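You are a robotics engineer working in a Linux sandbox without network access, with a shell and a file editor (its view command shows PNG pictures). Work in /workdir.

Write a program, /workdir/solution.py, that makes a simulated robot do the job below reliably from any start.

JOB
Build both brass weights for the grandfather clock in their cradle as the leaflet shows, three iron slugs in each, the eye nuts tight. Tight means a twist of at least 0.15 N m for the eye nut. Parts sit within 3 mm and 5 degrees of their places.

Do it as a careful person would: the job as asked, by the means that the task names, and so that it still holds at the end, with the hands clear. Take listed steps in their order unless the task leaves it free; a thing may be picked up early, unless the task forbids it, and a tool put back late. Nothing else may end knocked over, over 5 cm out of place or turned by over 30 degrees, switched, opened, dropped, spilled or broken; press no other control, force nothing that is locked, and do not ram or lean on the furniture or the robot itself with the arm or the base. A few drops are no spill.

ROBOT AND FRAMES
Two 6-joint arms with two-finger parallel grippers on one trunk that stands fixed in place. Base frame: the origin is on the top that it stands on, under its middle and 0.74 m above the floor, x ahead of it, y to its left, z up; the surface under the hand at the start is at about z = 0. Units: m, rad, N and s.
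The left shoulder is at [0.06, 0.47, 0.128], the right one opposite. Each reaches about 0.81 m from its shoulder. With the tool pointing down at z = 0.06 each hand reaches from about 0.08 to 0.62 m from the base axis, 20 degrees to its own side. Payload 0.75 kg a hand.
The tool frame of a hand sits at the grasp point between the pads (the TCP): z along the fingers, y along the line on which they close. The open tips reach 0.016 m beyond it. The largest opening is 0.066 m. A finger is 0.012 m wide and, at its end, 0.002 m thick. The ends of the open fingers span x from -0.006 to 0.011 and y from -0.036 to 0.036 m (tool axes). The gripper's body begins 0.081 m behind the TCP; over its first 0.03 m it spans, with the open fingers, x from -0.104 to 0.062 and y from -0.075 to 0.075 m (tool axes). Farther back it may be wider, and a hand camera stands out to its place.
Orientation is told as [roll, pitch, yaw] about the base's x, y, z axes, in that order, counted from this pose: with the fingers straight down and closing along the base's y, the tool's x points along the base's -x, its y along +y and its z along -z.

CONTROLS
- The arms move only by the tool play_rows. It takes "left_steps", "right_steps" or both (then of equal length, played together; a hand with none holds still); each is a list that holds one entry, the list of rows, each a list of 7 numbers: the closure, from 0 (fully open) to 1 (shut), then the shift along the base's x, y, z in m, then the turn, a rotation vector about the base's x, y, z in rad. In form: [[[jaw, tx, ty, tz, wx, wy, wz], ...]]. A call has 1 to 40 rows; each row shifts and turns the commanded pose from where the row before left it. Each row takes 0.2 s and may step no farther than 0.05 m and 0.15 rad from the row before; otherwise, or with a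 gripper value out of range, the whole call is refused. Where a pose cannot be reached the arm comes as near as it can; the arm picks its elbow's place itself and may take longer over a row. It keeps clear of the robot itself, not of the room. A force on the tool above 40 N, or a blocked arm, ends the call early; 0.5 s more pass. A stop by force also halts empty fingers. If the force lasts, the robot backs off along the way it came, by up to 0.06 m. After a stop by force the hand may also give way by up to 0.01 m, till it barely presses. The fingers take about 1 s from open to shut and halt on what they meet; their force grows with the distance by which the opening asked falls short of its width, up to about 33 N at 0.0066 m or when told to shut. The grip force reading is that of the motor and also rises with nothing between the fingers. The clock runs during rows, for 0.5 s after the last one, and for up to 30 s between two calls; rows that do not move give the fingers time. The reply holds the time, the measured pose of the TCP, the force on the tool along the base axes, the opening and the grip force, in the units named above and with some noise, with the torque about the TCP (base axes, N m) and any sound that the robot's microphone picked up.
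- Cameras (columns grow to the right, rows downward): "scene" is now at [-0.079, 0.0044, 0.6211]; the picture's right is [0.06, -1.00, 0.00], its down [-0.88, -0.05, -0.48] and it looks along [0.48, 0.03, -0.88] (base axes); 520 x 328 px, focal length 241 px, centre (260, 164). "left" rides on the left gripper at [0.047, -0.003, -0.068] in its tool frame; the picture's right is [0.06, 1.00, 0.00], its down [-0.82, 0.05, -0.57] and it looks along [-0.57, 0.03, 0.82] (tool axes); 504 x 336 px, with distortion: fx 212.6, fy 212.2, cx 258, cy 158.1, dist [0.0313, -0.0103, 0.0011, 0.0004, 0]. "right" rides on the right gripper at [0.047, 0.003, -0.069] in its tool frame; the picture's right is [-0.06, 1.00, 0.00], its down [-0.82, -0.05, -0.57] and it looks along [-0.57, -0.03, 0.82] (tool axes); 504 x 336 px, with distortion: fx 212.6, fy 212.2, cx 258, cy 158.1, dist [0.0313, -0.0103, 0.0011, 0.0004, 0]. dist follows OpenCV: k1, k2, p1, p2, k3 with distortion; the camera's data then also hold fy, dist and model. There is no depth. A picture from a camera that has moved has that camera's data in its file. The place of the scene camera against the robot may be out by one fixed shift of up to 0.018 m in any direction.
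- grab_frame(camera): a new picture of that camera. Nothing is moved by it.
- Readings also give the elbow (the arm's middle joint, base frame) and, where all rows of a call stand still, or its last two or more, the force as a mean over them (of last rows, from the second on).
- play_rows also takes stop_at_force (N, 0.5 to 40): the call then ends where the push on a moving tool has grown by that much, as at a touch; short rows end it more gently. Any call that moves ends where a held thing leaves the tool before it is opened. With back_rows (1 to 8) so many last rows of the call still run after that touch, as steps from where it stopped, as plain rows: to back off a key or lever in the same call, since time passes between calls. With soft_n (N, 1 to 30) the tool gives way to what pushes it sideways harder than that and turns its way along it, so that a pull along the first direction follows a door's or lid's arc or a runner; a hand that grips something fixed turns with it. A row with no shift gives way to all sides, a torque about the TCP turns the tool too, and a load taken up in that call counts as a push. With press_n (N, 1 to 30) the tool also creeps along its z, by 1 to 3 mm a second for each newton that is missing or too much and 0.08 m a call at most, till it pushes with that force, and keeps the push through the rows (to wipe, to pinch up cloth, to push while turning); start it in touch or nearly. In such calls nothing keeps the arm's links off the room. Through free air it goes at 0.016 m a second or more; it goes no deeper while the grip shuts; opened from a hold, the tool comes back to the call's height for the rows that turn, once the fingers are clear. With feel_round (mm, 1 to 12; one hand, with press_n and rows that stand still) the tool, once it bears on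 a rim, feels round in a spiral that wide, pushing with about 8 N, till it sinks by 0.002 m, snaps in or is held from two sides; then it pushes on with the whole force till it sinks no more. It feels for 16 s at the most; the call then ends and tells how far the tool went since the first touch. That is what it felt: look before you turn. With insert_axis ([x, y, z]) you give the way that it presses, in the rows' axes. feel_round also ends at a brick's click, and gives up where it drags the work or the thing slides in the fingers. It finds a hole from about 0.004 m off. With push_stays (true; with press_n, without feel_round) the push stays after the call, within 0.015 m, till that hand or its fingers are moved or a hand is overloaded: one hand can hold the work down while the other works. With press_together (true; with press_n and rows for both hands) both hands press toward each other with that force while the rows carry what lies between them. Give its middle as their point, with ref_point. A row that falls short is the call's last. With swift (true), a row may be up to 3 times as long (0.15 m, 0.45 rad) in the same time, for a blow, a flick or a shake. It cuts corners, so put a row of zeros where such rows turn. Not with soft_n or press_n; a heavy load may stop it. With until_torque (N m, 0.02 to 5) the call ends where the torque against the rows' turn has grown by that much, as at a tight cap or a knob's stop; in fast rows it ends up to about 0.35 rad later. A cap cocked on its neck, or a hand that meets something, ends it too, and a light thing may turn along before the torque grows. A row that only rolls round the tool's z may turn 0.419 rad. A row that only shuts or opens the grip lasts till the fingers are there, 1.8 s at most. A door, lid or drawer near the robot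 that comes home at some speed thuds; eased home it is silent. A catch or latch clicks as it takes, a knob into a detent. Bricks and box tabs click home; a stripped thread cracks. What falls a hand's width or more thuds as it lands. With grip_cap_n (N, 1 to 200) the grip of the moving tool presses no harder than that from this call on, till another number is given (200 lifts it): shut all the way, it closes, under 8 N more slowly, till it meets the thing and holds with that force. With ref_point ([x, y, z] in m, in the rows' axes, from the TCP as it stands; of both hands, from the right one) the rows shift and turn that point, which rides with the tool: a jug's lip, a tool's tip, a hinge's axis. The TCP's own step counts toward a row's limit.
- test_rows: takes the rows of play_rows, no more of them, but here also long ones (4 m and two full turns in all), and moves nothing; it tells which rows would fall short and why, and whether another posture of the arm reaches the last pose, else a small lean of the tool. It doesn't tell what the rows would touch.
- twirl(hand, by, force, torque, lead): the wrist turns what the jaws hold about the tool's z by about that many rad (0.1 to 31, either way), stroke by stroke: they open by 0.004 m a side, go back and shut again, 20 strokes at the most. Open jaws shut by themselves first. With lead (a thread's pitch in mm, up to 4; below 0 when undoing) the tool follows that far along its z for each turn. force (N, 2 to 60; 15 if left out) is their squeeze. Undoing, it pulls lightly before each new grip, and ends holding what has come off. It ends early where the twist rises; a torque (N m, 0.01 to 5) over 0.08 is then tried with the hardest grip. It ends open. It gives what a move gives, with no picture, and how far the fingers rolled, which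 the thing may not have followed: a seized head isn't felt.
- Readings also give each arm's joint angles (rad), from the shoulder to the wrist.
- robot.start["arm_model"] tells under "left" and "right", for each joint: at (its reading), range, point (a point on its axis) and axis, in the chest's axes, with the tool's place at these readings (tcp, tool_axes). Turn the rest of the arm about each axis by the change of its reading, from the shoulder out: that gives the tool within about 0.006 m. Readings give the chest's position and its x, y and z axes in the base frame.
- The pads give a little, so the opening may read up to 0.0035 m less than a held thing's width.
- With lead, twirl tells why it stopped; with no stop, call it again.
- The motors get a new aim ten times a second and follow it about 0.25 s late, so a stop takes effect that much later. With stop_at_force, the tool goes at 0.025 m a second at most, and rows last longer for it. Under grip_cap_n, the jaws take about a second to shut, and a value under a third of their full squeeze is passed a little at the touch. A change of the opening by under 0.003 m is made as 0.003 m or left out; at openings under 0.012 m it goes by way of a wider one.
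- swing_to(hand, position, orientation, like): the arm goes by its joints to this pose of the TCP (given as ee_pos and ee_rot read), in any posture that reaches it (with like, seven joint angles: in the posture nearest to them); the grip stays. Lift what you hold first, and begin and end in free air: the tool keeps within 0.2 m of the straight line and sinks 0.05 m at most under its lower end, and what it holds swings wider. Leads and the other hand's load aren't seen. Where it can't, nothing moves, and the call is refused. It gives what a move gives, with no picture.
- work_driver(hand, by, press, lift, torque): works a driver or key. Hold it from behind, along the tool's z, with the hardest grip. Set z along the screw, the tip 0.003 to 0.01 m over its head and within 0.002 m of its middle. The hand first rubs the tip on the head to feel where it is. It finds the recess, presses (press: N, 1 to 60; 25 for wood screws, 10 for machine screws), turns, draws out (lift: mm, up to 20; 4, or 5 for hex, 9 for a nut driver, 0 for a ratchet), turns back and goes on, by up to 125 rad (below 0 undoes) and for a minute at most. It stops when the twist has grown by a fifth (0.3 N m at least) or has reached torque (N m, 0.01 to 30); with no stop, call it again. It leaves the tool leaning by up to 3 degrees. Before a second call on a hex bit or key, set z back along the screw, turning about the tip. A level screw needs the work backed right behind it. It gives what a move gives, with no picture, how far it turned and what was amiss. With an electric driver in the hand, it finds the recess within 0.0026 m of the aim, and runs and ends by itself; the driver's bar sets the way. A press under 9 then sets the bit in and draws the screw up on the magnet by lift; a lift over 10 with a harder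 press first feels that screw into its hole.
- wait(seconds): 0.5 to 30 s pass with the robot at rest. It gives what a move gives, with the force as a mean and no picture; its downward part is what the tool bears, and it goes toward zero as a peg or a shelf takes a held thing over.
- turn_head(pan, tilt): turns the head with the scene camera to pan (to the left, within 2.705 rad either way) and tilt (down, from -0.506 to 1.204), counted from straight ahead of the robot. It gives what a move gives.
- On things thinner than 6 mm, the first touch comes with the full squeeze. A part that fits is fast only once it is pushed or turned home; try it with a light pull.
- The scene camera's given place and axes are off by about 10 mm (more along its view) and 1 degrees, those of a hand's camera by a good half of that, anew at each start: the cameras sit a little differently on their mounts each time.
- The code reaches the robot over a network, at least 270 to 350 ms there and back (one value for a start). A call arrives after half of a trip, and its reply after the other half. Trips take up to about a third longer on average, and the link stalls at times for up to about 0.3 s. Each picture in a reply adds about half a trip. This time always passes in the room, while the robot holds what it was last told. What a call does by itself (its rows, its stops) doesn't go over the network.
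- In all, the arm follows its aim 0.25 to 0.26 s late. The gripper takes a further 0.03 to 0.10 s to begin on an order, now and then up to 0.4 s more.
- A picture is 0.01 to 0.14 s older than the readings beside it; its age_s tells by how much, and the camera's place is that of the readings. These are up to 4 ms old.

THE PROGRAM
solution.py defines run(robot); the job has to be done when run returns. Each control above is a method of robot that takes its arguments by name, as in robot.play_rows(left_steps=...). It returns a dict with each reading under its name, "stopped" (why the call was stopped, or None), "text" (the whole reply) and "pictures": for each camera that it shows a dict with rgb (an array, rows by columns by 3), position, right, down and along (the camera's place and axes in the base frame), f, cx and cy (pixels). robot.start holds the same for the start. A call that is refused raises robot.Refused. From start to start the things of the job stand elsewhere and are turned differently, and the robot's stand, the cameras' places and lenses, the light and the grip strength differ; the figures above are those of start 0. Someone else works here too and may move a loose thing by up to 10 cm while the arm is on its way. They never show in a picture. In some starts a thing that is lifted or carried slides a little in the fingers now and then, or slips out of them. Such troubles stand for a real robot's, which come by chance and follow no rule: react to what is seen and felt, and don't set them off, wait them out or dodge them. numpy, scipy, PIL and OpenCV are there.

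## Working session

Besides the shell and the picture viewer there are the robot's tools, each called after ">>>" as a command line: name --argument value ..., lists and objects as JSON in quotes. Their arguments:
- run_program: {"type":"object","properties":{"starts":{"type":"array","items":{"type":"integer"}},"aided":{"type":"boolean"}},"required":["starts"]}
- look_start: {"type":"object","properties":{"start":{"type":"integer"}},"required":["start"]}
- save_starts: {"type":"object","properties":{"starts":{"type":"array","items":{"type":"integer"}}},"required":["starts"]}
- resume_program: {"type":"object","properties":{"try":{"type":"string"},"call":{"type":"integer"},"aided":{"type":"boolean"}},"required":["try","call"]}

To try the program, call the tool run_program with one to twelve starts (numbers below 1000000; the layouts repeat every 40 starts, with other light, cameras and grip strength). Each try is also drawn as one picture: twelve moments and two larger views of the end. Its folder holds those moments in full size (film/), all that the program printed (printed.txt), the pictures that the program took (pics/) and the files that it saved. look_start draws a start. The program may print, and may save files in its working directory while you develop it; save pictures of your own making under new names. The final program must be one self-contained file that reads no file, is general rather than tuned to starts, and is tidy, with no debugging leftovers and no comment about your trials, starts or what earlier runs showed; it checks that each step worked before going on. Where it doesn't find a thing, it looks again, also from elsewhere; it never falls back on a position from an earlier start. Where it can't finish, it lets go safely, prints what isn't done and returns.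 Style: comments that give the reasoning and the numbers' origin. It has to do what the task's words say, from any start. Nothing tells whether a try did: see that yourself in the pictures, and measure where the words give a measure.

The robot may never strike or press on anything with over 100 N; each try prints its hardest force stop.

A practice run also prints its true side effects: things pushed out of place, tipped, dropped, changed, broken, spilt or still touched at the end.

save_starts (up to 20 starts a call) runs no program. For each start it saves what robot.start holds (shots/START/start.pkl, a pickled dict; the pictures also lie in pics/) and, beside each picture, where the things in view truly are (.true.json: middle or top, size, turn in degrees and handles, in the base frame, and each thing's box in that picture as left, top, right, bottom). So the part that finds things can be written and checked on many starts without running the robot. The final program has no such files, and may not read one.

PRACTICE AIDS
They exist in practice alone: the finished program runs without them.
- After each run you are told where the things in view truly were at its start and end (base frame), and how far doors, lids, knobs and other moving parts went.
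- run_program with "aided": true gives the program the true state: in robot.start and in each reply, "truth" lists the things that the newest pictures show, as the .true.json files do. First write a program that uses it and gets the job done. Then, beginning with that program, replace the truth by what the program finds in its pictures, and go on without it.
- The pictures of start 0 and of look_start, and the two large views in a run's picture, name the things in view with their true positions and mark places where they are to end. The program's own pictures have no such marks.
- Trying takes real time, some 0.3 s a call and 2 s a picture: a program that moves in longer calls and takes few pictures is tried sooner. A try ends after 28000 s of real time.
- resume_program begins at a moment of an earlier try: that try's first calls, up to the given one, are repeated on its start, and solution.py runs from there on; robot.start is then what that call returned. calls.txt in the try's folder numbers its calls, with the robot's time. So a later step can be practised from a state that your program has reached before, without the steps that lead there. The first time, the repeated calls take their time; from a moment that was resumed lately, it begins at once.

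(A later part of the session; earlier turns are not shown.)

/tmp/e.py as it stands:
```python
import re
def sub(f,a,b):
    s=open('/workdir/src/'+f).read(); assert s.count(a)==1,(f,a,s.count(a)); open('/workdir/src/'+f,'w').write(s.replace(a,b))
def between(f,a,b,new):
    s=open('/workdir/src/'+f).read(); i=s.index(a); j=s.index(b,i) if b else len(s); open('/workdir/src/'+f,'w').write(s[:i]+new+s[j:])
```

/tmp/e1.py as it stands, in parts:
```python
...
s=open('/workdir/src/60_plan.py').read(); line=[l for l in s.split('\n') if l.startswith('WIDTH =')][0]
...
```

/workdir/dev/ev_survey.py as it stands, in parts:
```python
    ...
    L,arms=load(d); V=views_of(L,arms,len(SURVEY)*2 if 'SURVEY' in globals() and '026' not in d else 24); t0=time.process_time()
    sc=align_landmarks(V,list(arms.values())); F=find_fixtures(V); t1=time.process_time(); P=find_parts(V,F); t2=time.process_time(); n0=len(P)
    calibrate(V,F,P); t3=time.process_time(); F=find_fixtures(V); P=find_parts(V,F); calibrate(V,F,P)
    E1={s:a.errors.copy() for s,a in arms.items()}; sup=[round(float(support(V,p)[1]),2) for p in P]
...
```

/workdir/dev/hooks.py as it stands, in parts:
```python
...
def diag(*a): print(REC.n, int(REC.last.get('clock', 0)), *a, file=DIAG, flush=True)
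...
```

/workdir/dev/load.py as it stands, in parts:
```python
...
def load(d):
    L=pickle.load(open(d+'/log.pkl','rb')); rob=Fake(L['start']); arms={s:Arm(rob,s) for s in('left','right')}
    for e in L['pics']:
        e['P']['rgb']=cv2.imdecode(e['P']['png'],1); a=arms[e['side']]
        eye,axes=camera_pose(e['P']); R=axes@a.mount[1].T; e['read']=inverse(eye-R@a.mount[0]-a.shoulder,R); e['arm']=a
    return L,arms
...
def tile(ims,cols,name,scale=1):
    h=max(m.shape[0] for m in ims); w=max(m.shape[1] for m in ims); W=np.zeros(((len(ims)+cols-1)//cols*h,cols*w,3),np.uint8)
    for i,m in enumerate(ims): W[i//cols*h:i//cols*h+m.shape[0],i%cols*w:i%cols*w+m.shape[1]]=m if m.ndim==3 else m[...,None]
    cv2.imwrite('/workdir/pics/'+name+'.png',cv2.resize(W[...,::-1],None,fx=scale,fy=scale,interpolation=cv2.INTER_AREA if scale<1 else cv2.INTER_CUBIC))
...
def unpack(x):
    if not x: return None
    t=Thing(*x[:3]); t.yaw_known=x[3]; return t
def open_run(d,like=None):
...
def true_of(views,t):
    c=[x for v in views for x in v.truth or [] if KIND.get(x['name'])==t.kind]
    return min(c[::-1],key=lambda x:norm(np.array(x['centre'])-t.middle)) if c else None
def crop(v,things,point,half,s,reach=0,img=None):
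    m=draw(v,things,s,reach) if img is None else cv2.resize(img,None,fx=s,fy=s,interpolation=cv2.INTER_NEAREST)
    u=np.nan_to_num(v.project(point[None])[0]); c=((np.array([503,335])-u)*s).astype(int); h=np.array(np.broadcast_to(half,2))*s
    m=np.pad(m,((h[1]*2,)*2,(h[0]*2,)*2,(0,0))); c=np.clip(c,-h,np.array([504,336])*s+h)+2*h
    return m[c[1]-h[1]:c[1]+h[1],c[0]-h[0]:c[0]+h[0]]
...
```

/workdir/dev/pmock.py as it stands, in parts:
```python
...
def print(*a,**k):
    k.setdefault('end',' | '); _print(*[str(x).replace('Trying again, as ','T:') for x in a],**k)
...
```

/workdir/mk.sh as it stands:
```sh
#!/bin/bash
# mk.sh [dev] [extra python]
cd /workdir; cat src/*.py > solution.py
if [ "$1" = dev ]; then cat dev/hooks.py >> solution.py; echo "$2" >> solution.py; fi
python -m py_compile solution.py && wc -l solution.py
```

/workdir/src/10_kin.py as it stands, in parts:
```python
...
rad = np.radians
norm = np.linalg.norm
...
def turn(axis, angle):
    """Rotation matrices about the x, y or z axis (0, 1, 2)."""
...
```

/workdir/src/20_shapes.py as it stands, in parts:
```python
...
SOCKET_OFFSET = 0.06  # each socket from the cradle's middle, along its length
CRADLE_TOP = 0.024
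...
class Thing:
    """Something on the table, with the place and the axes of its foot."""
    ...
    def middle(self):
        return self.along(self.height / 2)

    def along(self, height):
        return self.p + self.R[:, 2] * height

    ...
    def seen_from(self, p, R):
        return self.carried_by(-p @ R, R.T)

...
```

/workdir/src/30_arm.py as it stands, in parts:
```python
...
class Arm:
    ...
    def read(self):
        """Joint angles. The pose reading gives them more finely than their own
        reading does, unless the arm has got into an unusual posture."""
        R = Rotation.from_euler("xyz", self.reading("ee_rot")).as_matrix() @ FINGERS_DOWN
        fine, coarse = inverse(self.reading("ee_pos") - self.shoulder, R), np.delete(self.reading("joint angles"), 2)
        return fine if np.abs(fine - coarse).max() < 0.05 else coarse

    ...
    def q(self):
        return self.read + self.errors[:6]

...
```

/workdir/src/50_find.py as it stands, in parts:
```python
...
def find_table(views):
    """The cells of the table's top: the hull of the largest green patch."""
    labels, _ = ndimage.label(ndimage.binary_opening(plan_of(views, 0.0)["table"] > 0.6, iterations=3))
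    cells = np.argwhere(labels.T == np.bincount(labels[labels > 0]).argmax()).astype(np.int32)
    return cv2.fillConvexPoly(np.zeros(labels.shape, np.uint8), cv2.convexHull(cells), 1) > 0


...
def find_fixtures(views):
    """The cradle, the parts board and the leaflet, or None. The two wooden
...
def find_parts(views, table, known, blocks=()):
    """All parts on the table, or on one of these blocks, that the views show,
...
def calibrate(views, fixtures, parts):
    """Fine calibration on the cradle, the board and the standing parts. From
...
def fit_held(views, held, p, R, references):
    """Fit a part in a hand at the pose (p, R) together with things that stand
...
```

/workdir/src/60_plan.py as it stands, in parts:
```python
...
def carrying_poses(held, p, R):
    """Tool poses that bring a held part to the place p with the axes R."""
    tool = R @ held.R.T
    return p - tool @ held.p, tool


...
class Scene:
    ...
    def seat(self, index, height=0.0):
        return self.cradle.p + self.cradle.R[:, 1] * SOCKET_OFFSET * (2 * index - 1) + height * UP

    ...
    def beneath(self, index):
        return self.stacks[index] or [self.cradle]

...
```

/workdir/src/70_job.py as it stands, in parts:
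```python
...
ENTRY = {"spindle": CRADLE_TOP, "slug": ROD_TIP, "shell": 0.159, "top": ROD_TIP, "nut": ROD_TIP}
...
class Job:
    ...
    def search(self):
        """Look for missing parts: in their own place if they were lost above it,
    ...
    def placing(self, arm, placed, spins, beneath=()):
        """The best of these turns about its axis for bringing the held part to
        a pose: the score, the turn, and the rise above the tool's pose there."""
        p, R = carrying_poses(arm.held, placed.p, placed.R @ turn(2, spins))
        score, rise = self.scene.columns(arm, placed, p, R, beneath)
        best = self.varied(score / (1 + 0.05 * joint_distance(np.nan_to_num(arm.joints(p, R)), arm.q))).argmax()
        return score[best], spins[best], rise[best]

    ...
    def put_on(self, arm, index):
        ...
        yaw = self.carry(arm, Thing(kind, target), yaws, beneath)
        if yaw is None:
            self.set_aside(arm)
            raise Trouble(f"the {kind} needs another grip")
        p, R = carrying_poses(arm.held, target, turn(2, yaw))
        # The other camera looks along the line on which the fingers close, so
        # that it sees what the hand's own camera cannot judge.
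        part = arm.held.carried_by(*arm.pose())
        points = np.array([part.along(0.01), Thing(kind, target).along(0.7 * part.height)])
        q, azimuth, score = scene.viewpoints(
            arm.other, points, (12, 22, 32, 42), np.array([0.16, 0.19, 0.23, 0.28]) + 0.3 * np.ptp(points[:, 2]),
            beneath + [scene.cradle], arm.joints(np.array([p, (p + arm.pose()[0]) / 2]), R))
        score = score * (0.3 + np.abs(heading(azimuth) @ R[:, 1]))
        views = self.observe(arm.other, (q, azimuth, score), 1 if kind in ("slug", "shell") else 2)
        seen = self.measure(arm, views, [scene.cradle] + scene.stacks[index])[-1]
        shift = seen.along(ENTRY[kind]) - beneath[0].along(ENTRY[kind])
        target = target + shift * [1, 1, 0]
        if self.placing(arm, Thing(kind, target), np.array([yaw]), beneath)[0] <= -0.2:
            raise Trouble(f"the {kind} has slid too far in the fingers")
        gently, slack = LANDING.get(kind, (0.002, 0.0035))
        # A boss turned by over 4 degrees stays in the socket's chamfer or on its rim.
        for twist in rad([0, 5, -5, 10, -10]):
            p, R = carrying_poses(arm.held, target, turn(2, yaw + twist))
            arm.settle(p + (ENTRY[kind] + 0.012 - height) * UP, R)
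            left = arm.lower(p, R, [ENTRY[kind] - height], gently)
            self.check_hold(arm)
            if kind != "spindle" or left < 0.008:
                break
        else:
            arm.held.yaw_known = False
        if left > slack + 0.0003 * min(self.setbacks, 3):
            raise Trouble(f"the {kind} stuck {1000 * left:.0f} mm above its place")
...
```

```bash
cd /workdir; cat > dev/ev_socket.py <<'EOF'
# ev_socket.py [patch.py]: error of the aim at the socket, against truth
exec(open('dev/load.py').read())
import re
for f in sys.argv[1:]: exec(open(f).read())
rows=[]
for d in sorted(glob.glob('runs/03[2356]_*')):
    try: L=open_run(d)
    except Exception: continue
    E=L['events']
    seated=[np.array(s['centre']) for q in L['pics'][24:] for s in q['truth'] or [] if s['name']=='weight spindle' and abs(s['centre'][2]-0.097)<0.0015 and s['tilt']<2]
    txt=open(d+'/diag.txt').read().split('\n')
    for i,e in enumerate(E):
        if e[0]=='before' and e[2][0]=='spindle' and e[4]:
            m=[x for x in E[i+1:] if x[0]=='measure']
            if not m: continue
            m=m[0]; V=L['views'](m[1]); before=unpack(e[2]); p,R=e[3]; refs=[unpack(x) for x in e[4]]
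            sh,t,rf=fit_held(V,before.seen_from(p,R),p,R,refs); x=true_of(V,t)
            if not x or not seated: continue
            seats=[refs[0].p+refs[0].R[:,1]*s*SOCKET_OFFSET for s in(-1,1)]; seat=min(seats,key=lambda s:norm((s-t.p)[:2]))
            so=min(seated[::-1],key=lambda s:round(norm((s-seat)[:2]),2))
            if norm((so-seat)[:2])>0.025: continue
            shift=(rf[0].p-refs[0].p)[:2]
            # error of the middle; the foot differs by the tilt
            raw=(seat[:2]-t.middle[:2])+np.array(x['centre'][:2])-so[:2]
            k=[j for j,l in enumerate(txt) if 'measure spindle' in l and 'pics %s'%[v.number for v in V] in l]
            lefts=[]
            for l in txt[k[0]+1:] if k else []:
                if 'lower' in l: lefts.append(float(re.search(r'left (-?[\d.]+) err',l).group(1)))
                if 'CHECKPOINT' in l: break
            print(d[5:],V[0].number,len(V),'sh %.2f'%sh,'tilt %.1f/%d'%(np.degrees(np.arccos(min(1,t.R[2,2]))),x['tilt']),'raw',(raw*1000).round(1),'shift',(shift*1000).round(1),'aim',((raw+shift)*1000).round(1),lefts,flush=True)
            rows.append((norm(raw),norm(raw+shift)))
print(np.percentile(1000*np.array(rows),[50,75,90,100],axis=0).T)
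EOF
OMP_NUM_THREADS=1 timeout 560 python dev/ev_socket.py; cat /tmp/pm1.txt
```

```text
032_start47 39 3 sh 0.80 tilt 1.4/1 raw [-0.1 -0.5] shift [-0.2 -0.4] aim [-0.3 -0.9] [0.2]
032_start47 51 3 sh 0.85 tilt 1.1/0 raw [ 1.8 -1. ] shift [-2.1  0.9] aim [-0.3 -0.1] [3.0]
032_start51 31 3 sh 0.82 tilt 26.5/32 raw [-3.2 -2.3] shift [-1.   0.4] aim [-4.2 -1.9] [1.6]
032_start51 43 3 sh 0.78 tilt 1.0/1 raw [0.2 0.1] shift [-0.9 -0.2] aim [-0.7 -0.1] [-0.1]
032_start53 35 3 sh 0.82 tilt 1.4/1 raw [ 0.2 -1.2] shift [-0.4  0.7] aim [-0.3 -0.5] [1.4]
032_start53 47 3 sh 0.88 tilt 0.6/1 raw [-0.3 -1.8] shift [-0.3  0. ] aim [-0.6 -1.8] [1.5]
032_start57 31 3 sh 0.86 tilt 0.8/1 raw [ 0.4 -0.6] shift [-1.2  1.2] aim [-0.9  0.5] [0.3]
032_start57 43 3 sh 0.85 tilt 1.2/1 raw [-0.3 -0.1] shift [ 0.1 -0.1] aim [-0.2 -0.2] [0.3]
032_start73 36 3 sh 0.84 tilt 0.4/0 raw [-0.1 -0.2] shift [-0.3  0.8] aim [-0.4  0.7] [0.4]
032_start73 48 3 sh 0.70 tilt 26.1/31 raw [1.2 2.4] shift [ 1.  -0.7] aim [2.2 1.6] [15.1]
032_start73 51 3 sh 0.90 tilt 7.9/8 raw [-0.5  0. ] shift [-0.1  0.7] aim [-0.5  0.7] [0.9]
032_start76 39 3 sh 0.90 tilt 0.1/0 raw [ 0.2 -1.3] shift [-1.1 -0.1] aim [-0.9 -1.3] [2.3]
032_start76 51 3 sh 0.71 tilt 0.1/0 raw [ 0.7 -0.2] shift [-0.8  0.4] aim [-0.1  0.2] [0.5]
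032_start82 33 3 sh 0.90 tilt 0.4/0 raw [-1.  -0.8] shift [0.2 0.3] aim [-0.8 -0.5] [1.1]
032_start82 45 3 sh 0.88 tilt 1.0/1 raw [ 0.2 -1. ] shift [-1. -0.] aim [-0.8 -1. ] [0.5]
033_start116 43 3 sh 0.87 tilt 0.5/0 raw [ 0.5 -0.5] shift [-0.7  0.6] aim [-0.2  0.1] [1.0]
033_start116 55 3 sh 0.91 tilt 0.9/1 raw [ 0.9 -1.2] shift [-0.5  0.8] aim [ 0.4 -0.5] [1.7]
033_start45 37 3 sh 0.84 tilt 0.5/0 raw [0.4 0.1] shift [-0.4 -0.1] aim [-0. -0.] [0.6]
033_start45 49 3 sh 0.83 tilt 0.5/0 raw [ 0.7 -0. ] shift [ 0.9 -0.2] aim [ 1.6 -0.2] [0.4]
033_start67 48 3 sh 0.85 tilt 0.5/1 raw [ 1.  -1.1] shift [-0.5  0. ] aim [ 0.5 -1. ] [0.2]
033_start67 60 3 sh 0.83 tilt 2.1/1 raw [ 1.1 -0.2] shift [-1.6  0.3] aim [-0.5  0.1] [1.7]
033_start72 54 3 sh 0.85 tilt 0.5/1 raw [1.8 0.6] shift [-1.4 -0.5] aim [0.4 0.1] [1.3]
033_start72 66 3 sh 0.87 tilt 3.9/4 raw [-0.2 -0.9] shift [-0.7  0. ] aim [-0.9 -0.8] [10.3, 14.1]
033_start72 69 3 sh 0.83 tilt 3.8/4 raw [ 0.1 -0.5] shift [-0.2 -0.1] aim [-0.1 -0.6] [-0.1]
033_start79 31 3 sh 0.92 tilt 0.3/0 raw [ 2.  -0.2] shift [-0.8 -0.5] aim [ 1.2 -0.7] [1.6]
033_start79 45 3 sh 0.81 tilt 2.6/2 raw [ 1.4 -0.6] shift [-0.3 -0.1] aim [ 1.1 -0.7] [1.1]
033_start93 39 3 sh 0.86 tilt 2.8/2 raw [-0.8 -0.2] shift [-0.2  0.1] aim [-1. -0.] [1.4]
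033_start93 51 3 sh 0.79 tilt 1.3/0 raw [-0.1 -0.7] shift [-0.1  1.1] aim [-0.2  0.4] [2.0]
035_start107 33 3 sh 0.85 tilt 0.4/0 raw [ 1.3 -0.2] shift [-0.1  0.2] aim [1.2 0. ] [0.3]
035_start107 45 3 sh 0.88 tilt 0.9/0 raw [1.  0.1] shift [-0.5  0.3] aim [0.5 0.3] [0.7]
035_start119 31 3 sh 0.90 tilt 0.3/1 raw [ 1.  -0.7] shift [-0.  -0.3] aim [ 1. -1.] [1.0]
035_start119 45 3 sh 0.82 tilt 1.4/1 raw [ 0.5 -1. ] shift [-0.4  0.1] aim [ 0.2 -1. ] [0.5]
035_start128 33 3 sh 0.81 tilt 19.0/19 raw [-1.6 -0.2] shift [0.1 0.5] aim [-1.4  0.3] [0.1]
035_start128 47 3 sh 0.82 tilt 8.3/9 raw [-1.3 -1.1] shift [-0.  -0.2] aim [-1.3 -1.4] [1.4]
035_start129 31 3 sh 0.75 tilt 0.5/0 raw [ 0.3 -1. ] shift [-0.1  0.3] aim [ 0.2 -0.7] [0.7]
035_start129 43 3 sh 0.78 tilt 0.2/0 raw [ 0.9 -0.6] shift [-0.5 -0.3] aim [ 0.5 -0.8] [3.6]
035_start129 46 3 sh 0.76 tilt 2.7/3 raw [0.3 0.3] shift [-0.1 -0. ] aim [0.2 0.3] [0.4]
035_start59 35 3 sh 0.82 tilt 0.6/1 raw [-0.6 -0.5] shift [ 0.5 -0.5] aim [-0.1 -1. ] [11.2, 13.7]
035_start59 38 3 sh 0.70 tilt 2.1/2 raw [-0.5 -0.5] shift [ 0.3 -0.1] aim [-0.2 -0.6] [-0.2]
035_start59 50 3 sh 0.76 tilt 0.4/1 raw [ 0.8 -0.2] shift [-0.6 -0.2] aim [ 0.2 -0.5] [-0.1]
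035_start60 122 3 sh 0.81 tilt 0.3/0 raw [-1.4 -0.8] shift [1.6 0.5] aim [ 0.2 -0.4] [0.1]
035_start60 134 3 sh 0.86 tilt 0.7/0 raw [-2.1 -0.2] shift [ 0.4 -0.3] aim [-1.7 -0.4] [0.4]
035_start74 31 3 sh 0.76 tilt 0.5/1 raw [ 1.1 -0.4] shift [-0.3 -0.4] aim [ 0.8 -0.9] [0.9]
035_start74 39 3 sh -0.06 tilt 10.0/9 raw [ 0.8 -0.3] shift [-0.3  0. ] aim [ 0.5 -0.3] [10.0, 0.5]
035_start77 31 3 sh 0.81 tilt 0.7/1 raw [-0.1 -1.5] shift [-0.6  0.5] aim [-0.7 -1. ] [0.4]
035_start77 43 3 sh 0.87 tilt 1.2/1 raw [0.9 0. ] shift [-0.3 -0.4] aim [ 0.5 -0.3] [1.5]
036_start44 33 3 sh 0.90 tilt 0.6/0 raw [ 1.5 -1. ] shift [-1.6 -0.1] aim [-0.1 -1.1] [0.4]
036_start44 45 3 sh 0.86 tilt 0.5/0 raw [ 0.4 -1.9] shift [-1.3  0.5] aim [-0.9 -1.4] [0.5]
036_start46 35 3 sh 0.85 tilt 1.4/1 raw [0.7 0.3] shift [-0.2 -0. ] aim [0.6 0.3] [0.4]
036_start46 47 3 sh 0.71 tilt 0.7/1 raw [ 0.5 -0.7] shift [-0.4 -0.6] aim [ 0.1 -1.3] [0.1]
036_start52 33 3 sh 0.88 tilt 1.1/1 raw [0.5 0.8] shift [-0.3 -0.4] aim [0.2 0.4] [0.3]
036_start52 45 3 sh 0.82 tilt 1.0/1 raw [ 1.9 -0.2] shift [-0.8  0.6] aim [1.1 0.3] [1.4]
036_start54 31 3 sh 0.87 tilt 0.3/0 raw [ 0.7 -0.1] shift [-0.6  0.2] aim [0.1 0.1] [0.2]
036_start54 43 3 sh 0.81 tilt 0.2/0 raw [ 0.6 -1.3] shift [-0.8  1.1] aim [-0.2 -0.1] [-0.5]
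036_start55 36 3 sh 0.90 tilt 0.5/0 raw [ 1.5 -0.3] shift [-1.1  0.1] aim [ 0.4 -0.3] [0.8]
036_start55 50 3 sh 0.82 tilt 13.1/13 raw [ 0.4 -1.3] shift [-0.2 -0.2] aim [ 0.2 -1.4] [1.6]
036_start56 43 3 sh 0.86 tilt 1.6/1 raw [-0.4 -0.1] shift [-1.1 -0.2] aim [-1.5 -0.3] [4.8]
036_start56 46 3 sh 0.89 tilt 3.4/5 raw [-0.1 -1.1] shift [-0.7  0.2] aim [-0.7 -0.9] [0.8]
036_start56 58 3 sh 0.83 tilt 0.5/0 raw [-0.1  0.2] shift [-0.  -0.8] aim [-0.1 -0.5] [0.1]
036_start61 31 3 sh 0.85 tilt 0.4/0 raw [-0.5 -1.7] shift [0.1 0.7] aim [-0.4 -1. ] [0.5]
036_start61 45 3 sh 0.87 tilt 0.2/0 raw [-0.1 -0. ] shift [-0.1  0. ] aim [-0.1  0. ] [0.6]
036_start62 38 3 sh 0.84 tilt 0.5/0 raw [-1.5 -0.6] shift [-0.2  0.8] aim [-1.6  0.2] [0.5]
036_start62 50 3 sh 0.92 tilt 0.2/0 raw [ 1.9 -0.2] shift [-2.1 -0.9] aim [-0.2 -1.1] [0.4]
036_start63 31 3 sh 0.89 tilt 0.2/0 raw [ 0.9 -0.9] shift [-0.9 -0. ] aim [ 0.  -0.9] [1.0]
036_start63 43 3 sh 0.85 tilt 0.4/1 raw [ 0.8 -1.6] shift [-0.3  0.9] aim [ 0.4 -0.7] [0.9]
036_start64 33 3 sh 0.92 tilt 0.2/0 raw [-0.5 -1.6] shift [0.3 0.3] aim [-0.2 -1.3] [1.5]
036_start64 45 3 sh 0.88 tilt 0.7/0 raw [0.7 0.2] shift [-1.2  0. ] aim [-0.5  0.2] [1.0]
036_start66 31 3 sh 0.88 tilt 0.3/0 raw [ 1.7 -1.3] shift [-0.5 -0.4] aim [ 1.2 -1.7] [14.2, 13.8, 13.5, 13.2, 11.9]
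036_start66 39 3 sh 0.87 tilt 2.9/0 raw [0.7 3.4] shift [-0.4  0.5] aim [0.3 3.9] [1.1]
036_start66 51 3 sh 0.86 tilt 1.0/0 raw [ 2.2 -0.7] shift [2.2 3.6] aim [4.4 3. ] [14.8, 14.6, 14.6, 14.2, 13.9]
036_start66 59 3 sh 0.88 tilt 0.4/0 raw [2.  0.3] shift [2.7 1.8] aim [4.7 2.1] [15.3, 15.0, 17.3, 17.2, 17.0]
036_start66 67 3 sh 0.82 tilt 0.5/0 raw [0.7 0.1] shift [-2.3 -0.3] aim [-1.5 -0.2] [0.3]
[[1.1739 1.6921 1.9736 3.9494]
 [0.9991 1.3565 1.8658 5.3432]]
L 4 r slu@0;tilt 8;tilt 0; -> [7, 7]  clock 976 cpu 12 noway 0 worst 0.0123
L 6 tilt 0;tilt 6; -> [7, 7]  clock 969 cpu 10 noway 0 worst 0.0086
L 14 tilt 0;tilt 6; -> [7, 7]  clock 949 cpu 10 noway 0 worst 0.0108
L 24 tilt 0;tilt 0; -> [7, 7]  clock 1009 cpu 12 noway 0 worst 0.0137
L 25 d nut@0;r nut@0;r nut@0;T:the spindle needs another grip. | tilt 0;tilt 6; -> [7, 7]  clock 1088 cpu 16 noway 0 worst 0.0151
/workdir/dev/pmock.py:25: RuntimeWarning: invalid value encountered in arccos
  arm,lo=j.screwing_pose(i,j.slack_nuts[i]); j.park(arm.other); p,R=arm.pose(lo); j.go(arm,lo-0.04/norm((p-arm.shoulder)[:2])*np.eye(6)[1]); _print('tilt %.0f'%np.degrees(np.arccos(-R[2,2])),end=';'); del j.slack_nuts[i]
L 13 d nut@0;r nut@0;r slu@2;r slu@3;d nut@6;r nut@6;tilt nan;r nut@6;tilt 0; -> [7, 7]  clock 1158 cpu 33 noway 0 worst 0.013
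L 30 r nut@0;tilt 0;r nut@6;tilt 0; -> [7, 7]  clock 1031 cpu 14 noway 0 worst 0.0182
L 31 r slu@0;r she@4;tilt 0;tilt 0; -> [7, 7]  clock 1031 cpu 11 noway 0 worst 0.0115
L 35 d nut@0;r nut@0;r she@4;tilt 4;r nut@6;tilt 0; -> [7, 7]  clock 1072 cpu 13 noway 0 worst 0.0147
L 38 r top@0;d nut@0;r nut@0;T:the spindle needs another grip. | tilt 0;tilt 6; -> [7, 7]  clock 1083 cpu 13 noway 0 worst 0.0096
```

```bash
cd /workdir; cat > /tmp/v.py <<'EOF'
exec(open('dev/load.py').read())
L=open_run('036_start66'); E=L['events']; ims=[]
for i,e in enumerate(E):
    if e[0]=='before' and e[2][0]=='spindle' and e[4]:
        m=[x for x in E[i+1:] if x[0]=='measure'][0]
        if m[1][0][0] not in (51,59): continue
        V=L['views'](m[1]); before=unpack(e[2]); p,R=e[3]; refs=[unpack(x) for x in e[4]]
        sh,t,rf=fit_held(V,before.seen_from(p,R),p,R,refs)
        for v in V: ims.append(crop(v,[t]+rf,t.p*[1,1,0.5],(150,110),2,reach=3))
tile(ims,3,'dbg')
EOF
OMP_NUM_THREADS=1 python /tmp/v.py; sed -n 1,75p src/50_find.py
```

```text
# ------------------------------------------------------- fitting and finding
# How far a thing may be from where it is thought to be: shifts, then turns.
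ON_TABLE = np.array([0.02, 0.02, 0, 0, 0, 0.5])


def fit(views, things, reaches, spread=ON_TABLE, axes=np.eye(3), pointing=0.001, calibrate=False):
    """Move things until their outlines lie on the edges in the pictures, by
    robust Gauss-Newton steps. Each camera may also point wrong by a little
    (rad); with calibrate, the errors of the arms are fitted as well. A spread
    and its axes are given for all things or for each. Gives what remains of
    each spread."""
    arms = list(dict.fromkeys(view.arm for view in views)) if calibrate else []
    spread, axes = np.broadcast_to(spread, (len(things), 6)), np.broadcast_to(axes, (len(things), 3, 3))
    scale = np.concatenate([spread.ravel(), np.repeat(np.broadcast_to(pointing, len(views)), 3)]
                           + [ERROR_SPREAD] * len(arms))
    first_view, first_arm = spread.size, spread.size + 3 * len(views)
    state = np.zeros(len(scale))
    for k, arm in enumerate(arms):
        state[first_arm + 17 * k:][:17] = arm.errors / ERROR_SPREAD
    sensitivities = [view.sensitivity() for view in views] if calibrate else []
    for reach in reaches:
        blocks = []
        for v, view in enumerate(views):
            for t, thing in enumerate(things):
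                if norm(thing.middle - view.eye) > 0.6:
                    continue
                for material, points, normals in view.outline(thing):
                    miss, strength = view.edges(material, points, normals, reach)
                    moved = view.project(points[:, None] + 1e-5 * np.eye(4, 3))
                    rate = np.nan_to_num(((moved[:, :3] - moved[:, 3:]) * normals[:, None]).sum(-1) / 1e-5)
                    camera = -np.c_[rate, np.cross(points - view.eye, rate)]
                    rows = np.c_[rate @ axes[t], np.cross(points - thing.middle, rate) @ axes[t], camera[:, 3:]]
                    index = np.r_[6 * t:6 * t + 6, first_view + 3 * v:first_view + 3 * v + 3]
                    if calibrate:
                        rows = np.c_[rows, camera @ sensitivities[v]]
                        index = np.r_[index, first_arm + 17 * arms.index(view.arm) + np.arange(17)]
                    blocks.append((index, rows * scale[index], miss, strength))
        step = np.zeros(len(scale))
        for width in (reach, reach / 2, reach / 4):
            matrix, vector = np.eye(len(scale)), -state
            for index, rows, miss, strength in blocks:
                weighted = rows.T * (strength / (1 + ((miss - rows @ step[index]) / width)**2))
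                matrix[np.ix_(index, index)] += weighted @ rows
                vector[index] += weighted @ miss
            step = np.linalg.solve(matrix, vector)
        state = state + step
        for thing, frame, motion in zip(things, axes, (step * scale)[:first_view].reshape(-1, 6)):
            twist = from_rotvec(frame @ motion[3:])
            thing.p = thing.middle + frame @ motion[:3] + twist @ (thing.p - thing.middle)
            thing.R = twist @ thing.R
        for k, arm in enumerate(arms):
            arm.errors = (state * scale)[first_arm + 17 * k:][:17]
        for view, twist in zip(views, (state * scale)[first_view:first_arm].reshape(-1, 3)):
            view.eye, view.axes = view.arm.camera(view.read)
            view.axes = from_rotvec(twist) @ view.axes
    return (np.sqrt(np.diag(np.linalg.inv(matrix))) * scale)[:first_view].reshape(-1, 6)


def landmarks(view):
    """Slugs, discs and nuts that stand free on the green in a picture: a class
    number, the height of their middle, and the ray to it."""
    found = []
    for material in ("iron", "brass"):
        mask = cv2.morphologyEx(np.uint8(view.maps[material] > 127), cv2.MORPH_CLOSE, np.ones((5, 5)))
        mask = cv2.morphologyEx(mask, cv2.MORPH_OPEN, np.ones((3, 3)))
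        for contour in cv2.findContours(mask, cv2.RETR_EXTERNAL, cv2.CHAIN_APPROX_NONE)[0]:
            hull = cv2.convexHull(contour)
            moments = cv2.moments(hull)
            if moments["m00"] < 60:
                continue
            middle = np.array([moments["m10"], moments["m01"]]) / moments["m00"]
            around = contour[:, 0] + 5 * unit(contour[:, 0] - middle)
            ray = view.rays(middle)[0]
```

View /workdir/pics/dbg.png

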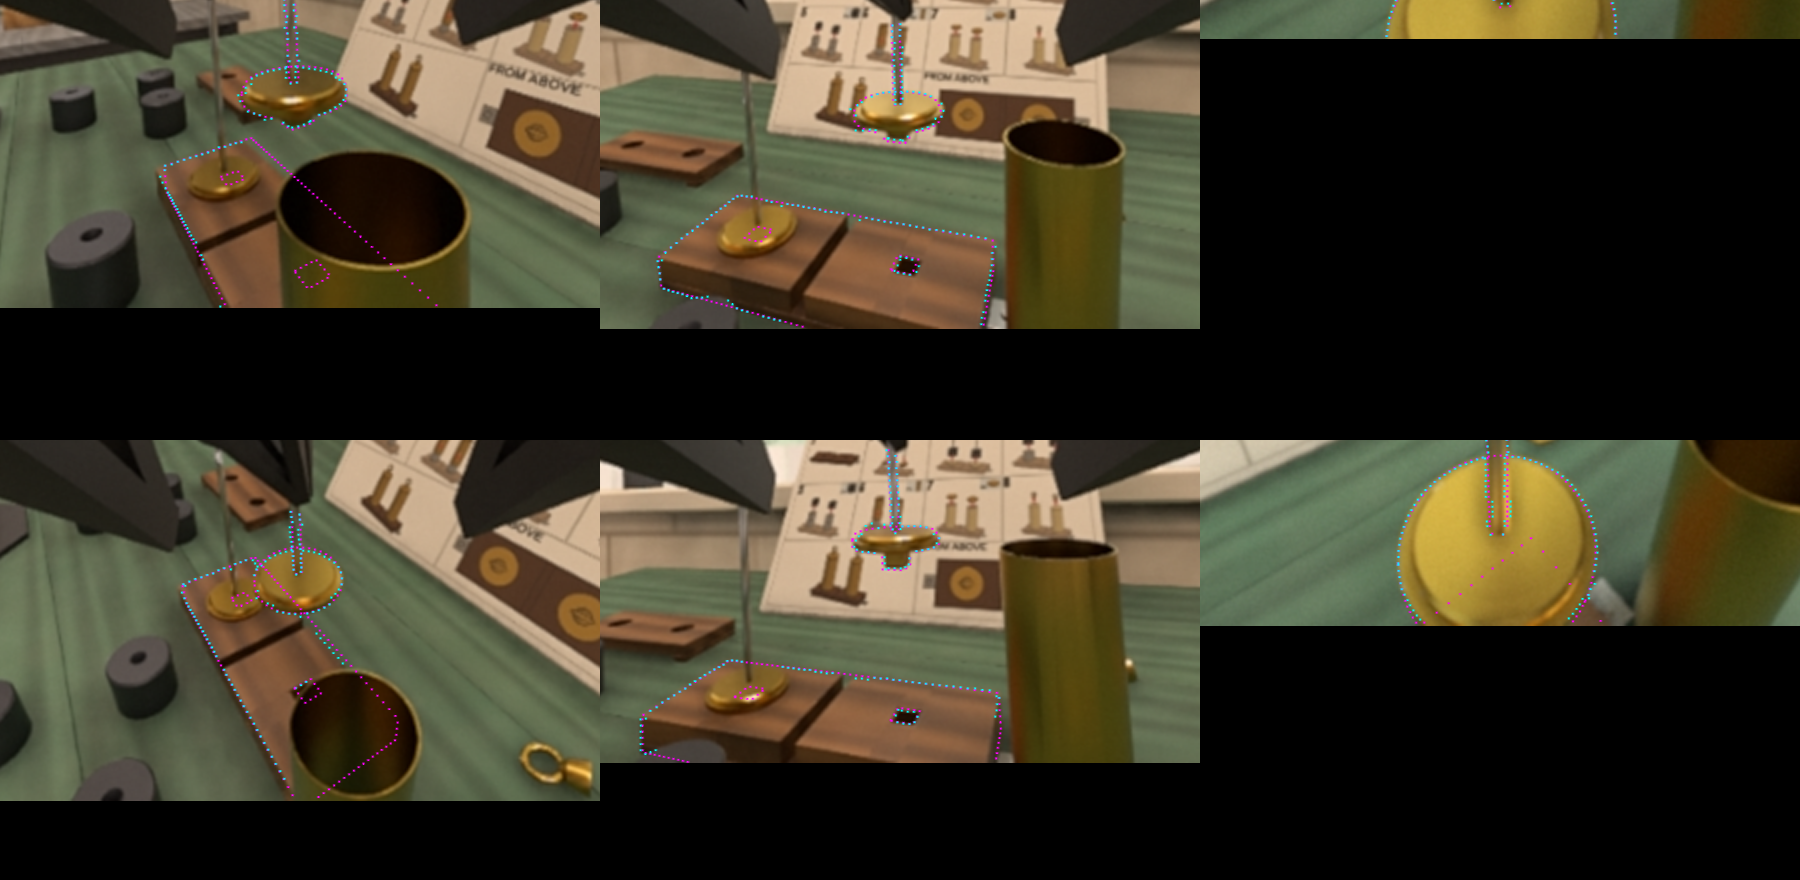

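```bash
cd /workdir; cat src/60_plan.py
```

```text
# ------------------------------------------------------------------ planning
# The grips on each part, as (tilt of the fingers from its axis, height on the
# axis, how far beyond the TCP that lies).
# A slant lets the rod pass in front of the hand. The flat tops and the nuts are
# taken with the very fingertips. The grips at 90 degrees and more are for a part
# that has tipped over, and only serve to lay it down more handily.
GRIPS = {"spindle": [(tilt, 0.09, 0.004) for tilt in (40, 52, 64, -52)] + [(100, 0.05, 0.004), (-100, 0.05, 0.004)],
         "slug": [(0, 0.026, 0.002), (17, 0.026, 0.002), (32, 0.026, 0.002), (42, 0.026, 0.002),
                  (51, 0.027, 0.003), (59, 0.031, 0.003), (-48, 0.027, 0.003), (90, 0.021, 0.002), (-90, 0.021, 0.002)],
         "shell": [(tilt, 0.115, 0.003) for tilt in (15, 32, 45, 58, -48)] + [(90, 0.069, 0.003), (-90, 0.069, 0.003)],
         "top": [(tilt, 0.0105, 0.012) for tilt in (0, 18, 32, 42)],
         "nut": [(tilt, 0.0072, 0.0115) for tilt in (60, 74, 86, -60, -74, -86, 0, 30)]}
SPINS = rad(np.arange(0, 360, 10))
# A pose scores up to 1 with ample room all round, and 0 where it just fails.
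GOOD_ENOUGH, EASY = 0.15, 0.35


def pre_opening(kind):
    return min(WIDTH[kind] + 0.024, FULL_OPENING)


def grip_poses(part):
    """Tool poses (grips x spins) that hold a part where it is."""
    tilt, height, beyond = np.array(GRIPS[part.kind]).T[..., None]
    R = part.R @ attitude(SPINS, rad(tilt))
    return part.along(height[..., None]) - beyond[..., None] * R[..., 2] - PAD_MIDDLE * R[..., 0], R


def spins_of(part):
    """The turns about its own axis that make no difference to a grip on a part.
    A lying nut is taken across its eye, a standing one flat to it."""
    if part.kind == "nut" and (part.yaw_known or not part.upright):
        return SPINS[9 * part.upright::18]
    return SPINS


def rest_poses(part, spot):
    """Ways to put a part down: on its foot, and a nut or a part that has tipped
    over also on its side, facing any way."""
    tilt, up_axis = LYING.get(part.kind, (0, 0))
    azimuths = SPINS[::4] if part.kind == "nut" or tilt and part.R[2, 2] < 0.3 else []
    return [resting(part.kind, spot, rad(tilt), up_axis, azimuth) for azimuth in azimuths] + [Thing(part.kind, spot)]


def carrying_poses(held, p, R):
    """Tool poses that bring a held part to the place p with the axes R."""
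    tool = R @ held.R.T
    return p - tool @ held.p, tool


def own_gap(centres, radii):
    """Room between a hand and its own upper arm."""
    apart = norm(centres[..., :-10, None, :] - centres[..., None, -3:, :], axis=-1)
    return (apart - radii[:-10, None] - radii[-3:]).min((-1, -2))


def base_gap(arm, q, hand):
    """Room between the spheres of a hand and the arm's base. The robot stops some
    0.005 m short of it, and goes by its readings in this, not by the true angles."""
    _, _, p, R = links(q - arm.errors[:6])
    centres = arm.shoulder + p[..., None, :] + hand[:, :3] @ np.swapaxes(R, -1, -2)
    return gaps(centres, hand[:, 3], ARM_BASES).min(-1) - 0.005


def arm_gap(centres, radii, arm, q):
    """Room between spheres and an arm at these joint angles."""
    theirs, sizes = arm.spheres(q, arm.in_tool())
    square = (centres**2).sum(-1)[..., None] + (theirs**2).sum(-1) - 2 * centres @ theirs.T
    return (np.sqrt(np.maximum(square, 0)) - sizes).min(-1) - radii


def room_round(arm, q, in_tool, solids, others):
    """Room round an arm at joint angles q, with the other arm at any of 'others'."""
    centres, radii = arm.spheres(q, in_tool)
    gap = gaps(centres, radii, solids + [TABLE])
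    for theirs in others:
        gap = np.minimum(gap, arm_gap(centres, radii, arm.other, theirs) - 0.025)
    return np.min([gap.min(-1), own_gap(centres, radii) + 0.02, base_gap(arm, q, in_tool[:HAND_SPHERES])], 0)


def way_points(arm, goal, count):
    """Postures to go by: folded ones, those that the arm came by, then random
    ones. These lie close to either end, or above it and the more turned and
    drawn in the farther from it."""
    but_waist = np.arange(6) > 0
    ends, like = np.array([arm.q, goal]), RANDOM.integers(2, size=count)
    p, R = arm.pose(ends[like])
    spread = RANDOM.uniform(0, 1, count)
    about = turn(2, spread * (ends[1 - like, 0] - ends[like, 0] + RANDOM.normal(0, 0.3, count)))
    p = arm.shoulder + (about @ (p - arm.shoulder)[..., None])[..., 0]
    p += np.outer(np.sqrt(RANDOM.uniform(0, 1, count)) * np.maximum(0.32 - p[:, 2], 0.08), UP)
    p -= (np.sqrt(spread) * RANDOM.uniform(0, 0.45, count))[:, None] * (p - arm.shoulder) * [1, 1, 0]
    # A held part stays upright only by way of yaws between those at the ends.
    yaw = np.where(np.arange(count) % 2, spread * RANDOM.normal(0, 1, count), RANDOM.uniform(-np.pi, np.pi, count))
    above = arm.joints(p, turn(2, yaw) @ about @ R)
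    close = ends[like] + spread[:, None] * RANDOM.normal(0, [0.15, 0.3, 0.3, 0.5, 0.4, 0.6], (count, 6))
    folded = above + RANDOM.uniform(0, 1, (count, 1)) * (PARK - above) * but_waist
    nodes = RANDOM.permutation(np.vstack([above, folded, close[::2]]))
    nodes = np.vstack([PARK, ends + (PARK - ends) * but_waist, *arm.trail, nodes])
    return nodes[range_left(nodes) > 0]


def match_grips(pick, put, part, into_socket):
    """Scores for carrying a part with each grip and spin. A round part can be
    put down facing any way. A spindle fits its socket in four ways only, and as
    long as its boss has not been seen it should be possible to meet any."""
    if not into_socket:
        reach = put.max(1, keepdims=True)
    else:
        quarters = put.reshape(len(put), 4, -1).max(1)
        if part.yaw_known:
            reach = np.tile(np.minimum(quarters, np.roll(quarters, 1, 1)), 4)
        else:
            reach = np.maximum(quarters, 0).mean(1, keepdims=True)
    return np.minimum(pick, reach) * (1 + 0.1 * np.maximum(pick, reach))


class Scene:
    """What is known to be on the table, and what the arms can do among it."""

    def __init__(self, fixtures, loose, table):
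        self.fixtures, self.loose, self.cradle = fixtures, loose, fixtures[0]
        self.steps = [0, 0]  # how far each weight has got
        self.stacks = [[], []]
        self.doubtful = []  # room kept free round a part that has gone missing
        self.sparing = False  # whether the margins are cut, as a part is out of reach otherwise
        self.table = table
        self.ground = GRID[::8, ::8][ndimage.minimum_filter(table, 31)[::8, ::8]]  # well inside its edges

    def seat(self, index, height=0.0):
        return self.cradle.p + self.cradle.R[:, 1] * SOCKET_OFFSET * (2 * index - 1) + height * UP

    def set_steps(self, index, steps):
        self.steps[index] = steps
        self.stacks[index] = [Thing(f"stack {steps}", self.seat(index), self.cradle.R)] if steps else []

    def later(self, steps, without=None):
        """The scene after so many steps, with the loose parts that are then left."""
        scene = copy.copy(self)
        scene.steps, scene.stacks, scene.doubtful = [0, 0], [[], []], []
        scene.loose = [part for part in self.loose if LAST_STEP[part.kind] >= steps and part is not without]
        for index in (0, 1):
            scene.set_steps(index, max(steps, self.steps[index]))
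        return scene

    def beneath(self, index):
        return self.stacks[index] or [self.cradle]

    def needed(self):
        return Counter(kind for steps in self.steps for kind, _ in STEPS[steps:])

    def missing(self):
        """The kinds of part of which fewer are known than are still needed."""
        return list(self.needed() - Counter(part.kind for part in self.loose))

    def surplus(self):
        """The parts of a kind of which there seem to be too many."""
        kinds = Counter(part.kind for part in self.loose) - self.needed()
        return [part for part in self.loose if part.kind in kinds]

    def things(self):
        return self.fixtures + self.loose + self.stacks[0] + self.stacks[1]

    def obstacles(self, without=()):
        # The window sill runs along behind the leaflet. A hand that went round
        # the back of the mast would hardly find its way home.
        sill = Solid(self.cradle.p + [0.65, 0, 0], (0.2, 2, 0.22))
        divide = Solid((-0.2, 0, 0.45), (0.2, 0, 0.3))
        lugs = Solid(self.cradle.p, (0.01, 0.134, 0.005), self.cradle.R)
        things = [thing for thing in self.things() if thing not in without]
        return solids_of(things) + MAST + ARM_BASES + [sill, divide, lugs] + self.doubtful

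    def columns(self, arm, part, p, R, beneath=()):
        """Judge tool poses that hold a part at rest on the table or on a stack.
        The hand comes straight down to such a pose and leaves straight up, both
        with the part and without. Gives a score, positive where this can be
        done, and the rise after which the arm is free to swing."""
        shape, p, R = p.shape[:-1], p.reshape(-1, 3), R.reshape(-1, 3, 3)
        score, rise = np.full(len(p), -1.0), np.zeros(len(p))
        can = (range_left(arm.joints(p, R)) > 0) & (np.abs(R[:, 2, 1]) < 0.3)
        if not beneath and part.lowest > 0.008:  # it has landed on the cradle or the board
            beneath = [min(self.fixtures[:2], key=lambda block: block.solids()[0].distance(part.p))]
        if can.any():
            p, R = p[can], R[can]
            least = np.maximum(top_of([part, *beneath]) + 0.028 - p[:, 2],
                               max(top_of(beneath) + 0.024 - part.p[2], 0.04))
            rises = np.c_[least[:, None] * np.linspace(0, 1, 6), least[:, None] + [0.03, 0.06, 0.1]]
            q = arm.joints(p[:, None] + rises[..., None] * UP, R[:, None])
            others, own = self.obstacles([part, *beneath]), [TABLE] + solids_of([part, *beneath])
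            room = []
            for opening, heights in ((pre_opening(part.kind), slice(0, 5)), (FULL_OPENING, slice(5, 9))):
                hand, postures = hand_spheres(opening), np.nan_to_num(q[:, heights])
                centres, radii = arm.spheres(postures, hand)
                close = gaps(centres, radii, own)
                fingers = close[..., :FINGER_SPHERES]  # they have to come near, but not touch
                fingers[:] = np.where(fingers < -0.0015, -1, fingers + 0.02)
                room.append(np.min([np.minimum(close, gaps(centres, radii, others)).min(-1),
                                    own_gap(centres, radii), base_gap(arm, postures, hand)], 0))
            room = np.hstack(room)
            carried = part.spheres()
            lifted = gaps(carried[:, :3] + rises[..., None, None] * UP, carried[:, 3], others).min(-1)
            free = (room > 0.018) & (lifted > 0.012) & (np.arange(9) >= 5)
            first, rows = free.argmax(1), np.arange(len(p))
            quality = (room - 0.005) / 0.013
            if part.kind == "slug":
                quality = np.minimum(quality, strength_left(q) / 0.06)
            quality = np.minimum(quality + 0.4 * self.sparing, range_left(q) / 0.2)
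            worst = np.minimum.accumulate(quality, 1)[rows, first]
            # The arm moves most evenly with its elbow bent and its forearm little rolled.
            q = np.nan_to_num(q)
            even = 1 - 0.08 * np.abs(q[:, 0, 3]) - 0.6 * ramp(q[rows, first, 2], 1.2, 0.6)
            score[can] = np.where(free.any(1), np.minimum(worst, 1) * even, -1)
            rise[can] = rises[rows, first]
        return score.reshape(shape), rise.reshape(shape)

    def grip_scores(self, arm, part, beneath=()):
        p, R = grip_poses(part)
        p[~np.isin(SPINS, spins_of(part)) | (R[..., 2, 2] > -0.01)] = np.nan  # the fingers never point up
        return self.columns(arm, part, p, R, beneath)[0]

    def fitting_scores(self, arm, index):
        """Scores of the grips for putting the next part on a weight."""
        kind, height = STEPS[self.steps[index]]
        return self.grip_scores(arm, Thing(kind, self.seat(index, height), self.cradle.R), self.beneath(index))

    def free_spots(self, room, without=()):
        """Free places on the table before the robot."""
        spots = self.ground[(np.abs(self.ground[:, 0] - 0.28) < 0.26) & (np.abs(self.ground[:, 1]) < 0.4)]
        return spots[gaps(spots + 0.015 * UP, np.array([room]), self.obstacles(without)) > 0]

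    def dragging(self, arm, nut, end):
        """The best way to set the shut fingertips into a lying nut's eye and to
        draw it to a spot: the score, and the tool's pose in the eye."""
        tilt = np.repeat(rad([0, 15, -15, 30, -30, 42, -42]), 18)
        R = attitude(np.tile(SPINS[::2], 7), tilt)
        # The lower corner of the 0.012 m wide tips goes to the eye's middle.
        eye = nut.along(RING_MIDDLE) * [1, 1, 0]
        p = eye - FINGERTIP * R[..., 2] - (PAD_MIDDLE + 0.006 * np.sin(tilt))[:, None] * R[..., 0]
        way = np.vstack([np.outer([0.07, 0.035], UP), np.outer(np.linspace(0, 1, 6), end - eye),
                         end - eye + np.outer([0.035, 0.07], UP)])
        q = arm.joints(p[:, None] + way, R[:, None])
        hand, postures = hand_spheres(0), np.nan_to_num(q)
        centres, radii = arm.spheres(postures, hand)
        room = gaps(centres, radii, self.obstacles([nut]))
        room[..., :FINGER_SPHERES] += 0.005
        room = np.min([room.min(-1), own_gap(centres, radii), base_gap(arm, postures, hand)], 0)
        score = np.minimum(np.minimum((room - 0.005) / 0.013, range_left(q) / 0.2).min(1), 1)
        score *= 1 - 0.5 * np.abs(tilt) - 0.08 * np.abs(postures[:, 2, 3])
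        return score.max(), p[score.argmax()], R[score.argmax()]

    def route(self, arm, goal):
        """Corners of a way in joint space, from a small random road map whose
        edges are only checked when a shortest way uses them. It keeps 0.03 m of
        room, or less where there is no other way."""
        start, in_tool, solids, others = arm.q, arm.in_tool(), self.obstacles(), [arm.other.q]
        ends, axes = arm.pose(np.array([start, goal]))
        end_room = room_round(arm, np.array([start, goal]), in_tool, solids, others)

        def lean(R):
            return np.arccos(np.clip((R @ arm.held.R[:, 2])[..., 2], -1, 1))

        def passable(q, margin):
            """The arm may begin and end in a tight place if it gains room from
            there. A part is kept near upright, so as not to swivel."""
            p, R = arm.pose(q)
            wanted = (end_room - 0.003 + 6 * margin * norm(p[:, None] - ends, axis=-1)).min(-1)
            good = room_round(arm, q, in_tool, solids, others) > np.minimum(wanted, margin)
            if arm.held:
                good &= lean(R) < max(rad(45 if margin > 0.025 else 65), lean(axes).max() + rad(10))
            if arm.held and arm.held.kind == "slug":
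                good &= strength_left(q) > min(strength_left(start), 0) - 0.01
            return good

        def passable_edge(a, b, margin):
            line = a + np.linspace(0, 1, int(joint_distance(a, b) / margin) + 3)[:, None] * (b - a)
            return passable(line[::6], margin).all() and passable(line, margin).all()

        if passable_edge(start, goal, 0.03):
            return [goal]
        for count, margin in ((150, 0.03), (400, 0.03), (600, 0.022), (1200, 0.015)):
            nodes = way_points(arm, goal, count)
            nodes = np.vstack([start, goal, nodes[passable(nodes, margin)][:count // 3]])
            length = joint_distance(nodes[:, None], nodes)
            cost, checked = length + 0.15 + 0.1 * length**2, set()
            while len(checked) < count:
                total, before = dijkstra(cost, indices=0, return_predecessors=True)
                if not np.isfinite(total[1]):
                    break
                way = [1]
                while way[0] != 0:
                    way.insert(0, before[way[0]])
                for edge in zip(way, way[1:]):
                    if edge not in checked:
                        checked.add(edge)
                        if not passable_edge(*nodes[list(edge)], margin):
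                            cost[edge] = cost[edge[::-1]] = np.inf
                            break
                else:
                    return list(nodes[way[1:]])
        return None

    def viewpoints(self, arm, points, elevations, distances, subjects=(), others=()):
        """Joint angles from which a hand camera sees these points, with the
        azimuth of its sight and a score. The points come to lie just beyond the
        fingertips in the picture, 20 degrees from the tool's z. The other arm
        may go on to the joint angles 'others' meanwhile."""
        azimuth, elevation, distance = (g.ravel() for g in np.meshgrid(SPINS, rad(elevations), distances))
        sight = heading(azimuth) * np.cos(elevation)[:, None] - np.sin(elevation)[:, None] * UP
        eye = points.mean(0) - distance[:, None] * sight
        R = attitude(azimuth, rad(70) - elevation)
        q = arm.joints(eye - R @ arm.mount[0], R)
        can = range_left(q) > 0.02
        q, eye, azimuth, distance = q[can], eye[can], azimuth[can], distance[can]
        room = room_round(arm, q, hand_spheres(FULL_OPENING), self.obstacles(), [arm.other.q, *others])
        rays = points[:, None] + np.linspace(0.25, 0.9, 12)[:, None] * (eye[:, None, None] - points[:, None])
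        solids = [solid for solid in self.obstacles(subjects) if solid not in self.doubtful]
        clear = np.minimum(gaps(rays, np.zeros(1), solids), arm_gap(rays, 0, arm.other, arm.other.q))
        shown = ramp(clear.min(-1), 0.0, 0.01).mean(-1)
        score = shown * ramp(room, 0.02, 0.03) * np.sqrt(min(distances) / distance)
        good = (score > 0.2) & (shown > 0.6)
        return q[good], azimuth[good], score[good]
```

```bash
cd /workdir; cp -r src bak/src_h; cat > /tmp/p.py <<'EOF'
exec(open('/tmp/e.py').read())
sub('70_job.py','''        points = np.array([part.along(0.01), Thing(kind, target).along(0.7 * part.height)])
''','''        watched = CRADLE_TOP if kind == "spindle" else height + 0.7 * part.height
        points = np.array([part.along(0.01), scene.seat(index, watched)])
''')
sub('70_job.py','''        shift = seen.along(ENTRY[kind]) - beneath[0].along(ENTRY[kind])
        target = target + shift * [1, 1, 0]
        if self.placing(arm, Thing(kind, target), np.array([yaw]), beneath)[0] <= -0.2:
''','''        shift = (seen.along(ENTRY[kind]) - beneath[0].along(ENTRY[kind])) * [1, 1, 0]
        if kind == "spindle" and norm(shift) > 0.003:  # the cradle is fixed, so it was seen wrong
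            shift = np.zeros(3)
        if self.placing(arm, Thing(kind, target + shift), np.array([yaw]), beneath)[0] <= -0.2:
''')
sub('70_job.py','''        # A boss turned by over 4 degrees stays in the socket's chamfer or on its rim.
        for twist in rad([0, 5, -5, 10, -10]):
            p, R = carrying_poses(arm.held, target, turn(2, yaw + twist))
''','''        # A boss that is 0.002 m or 4 degrees off stays on the socket's rim. Pressing
        # swivels the rod in the fingers, so after three tries it is measured anew.
        for twist, trust in ((0, 1), (5, 0), (-5, 0.5)):
            p, R = carrying_poses(arm.held, target + trust * shift, turn(2, yaw + rad(twist)))
''')
sub('../dev/ev_survey.py','P=find_parts(V,F); t2','TB=find_table(V); P=find_parts(V,TB,F); t2')
sub('../dev/ev_survey.py','F=find_fixtures(V); P=find_parts(V,F); calibrate(V,F,P)','P+=find_parts(V,TB,F+P) if len(P)<14 else []')
EOF
python /tmp/p.py; ./mk.sh dev; (OMP_NUM_THREADS=1 timeout 500 python dev/ev_seat.py runs/036_start4* runs/036_start5* runs/036_start6[1-3] 2>&1 | tail -20 > /tmp/seat.txt &) ; OMP_NUM_THREADS=1 timeout 500 python dev/ev_survey.py runs/036_start44 runs/036_start65 runs/036_start66 runs/036_start56 runs/035_start60 2>&1 | cut -c1-200; cat /tmp/seat.txt
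```

```text
2230 solution.py
Traceback (most recent call last):
  File "/workdir/dev/ev_survey.py", line 17, in <module>
    L,arms=load(d); V=views_of(L,arms,len(SURVEY)*2 if 'SURVEY' in globals() and '026' not in d else 24); t0=time.process_time()
           ~~~~^^^
  File "<string>", line 8, in load
  File "/workdir/src/30_arm.py", line 38, in __init__
    self.anchor()
    ~~~~~~~~~~~^^
  File "/workdir/src/30_arm.py", line 97, in anchor
    with contextlib.suppress(self.robot.Refused):  # at a limit; the command is close to the pose then
                             ^^^^^^^^^^^^^^^^^^
AttributeError: 'Fake' object has no attribute 'Refused'
```

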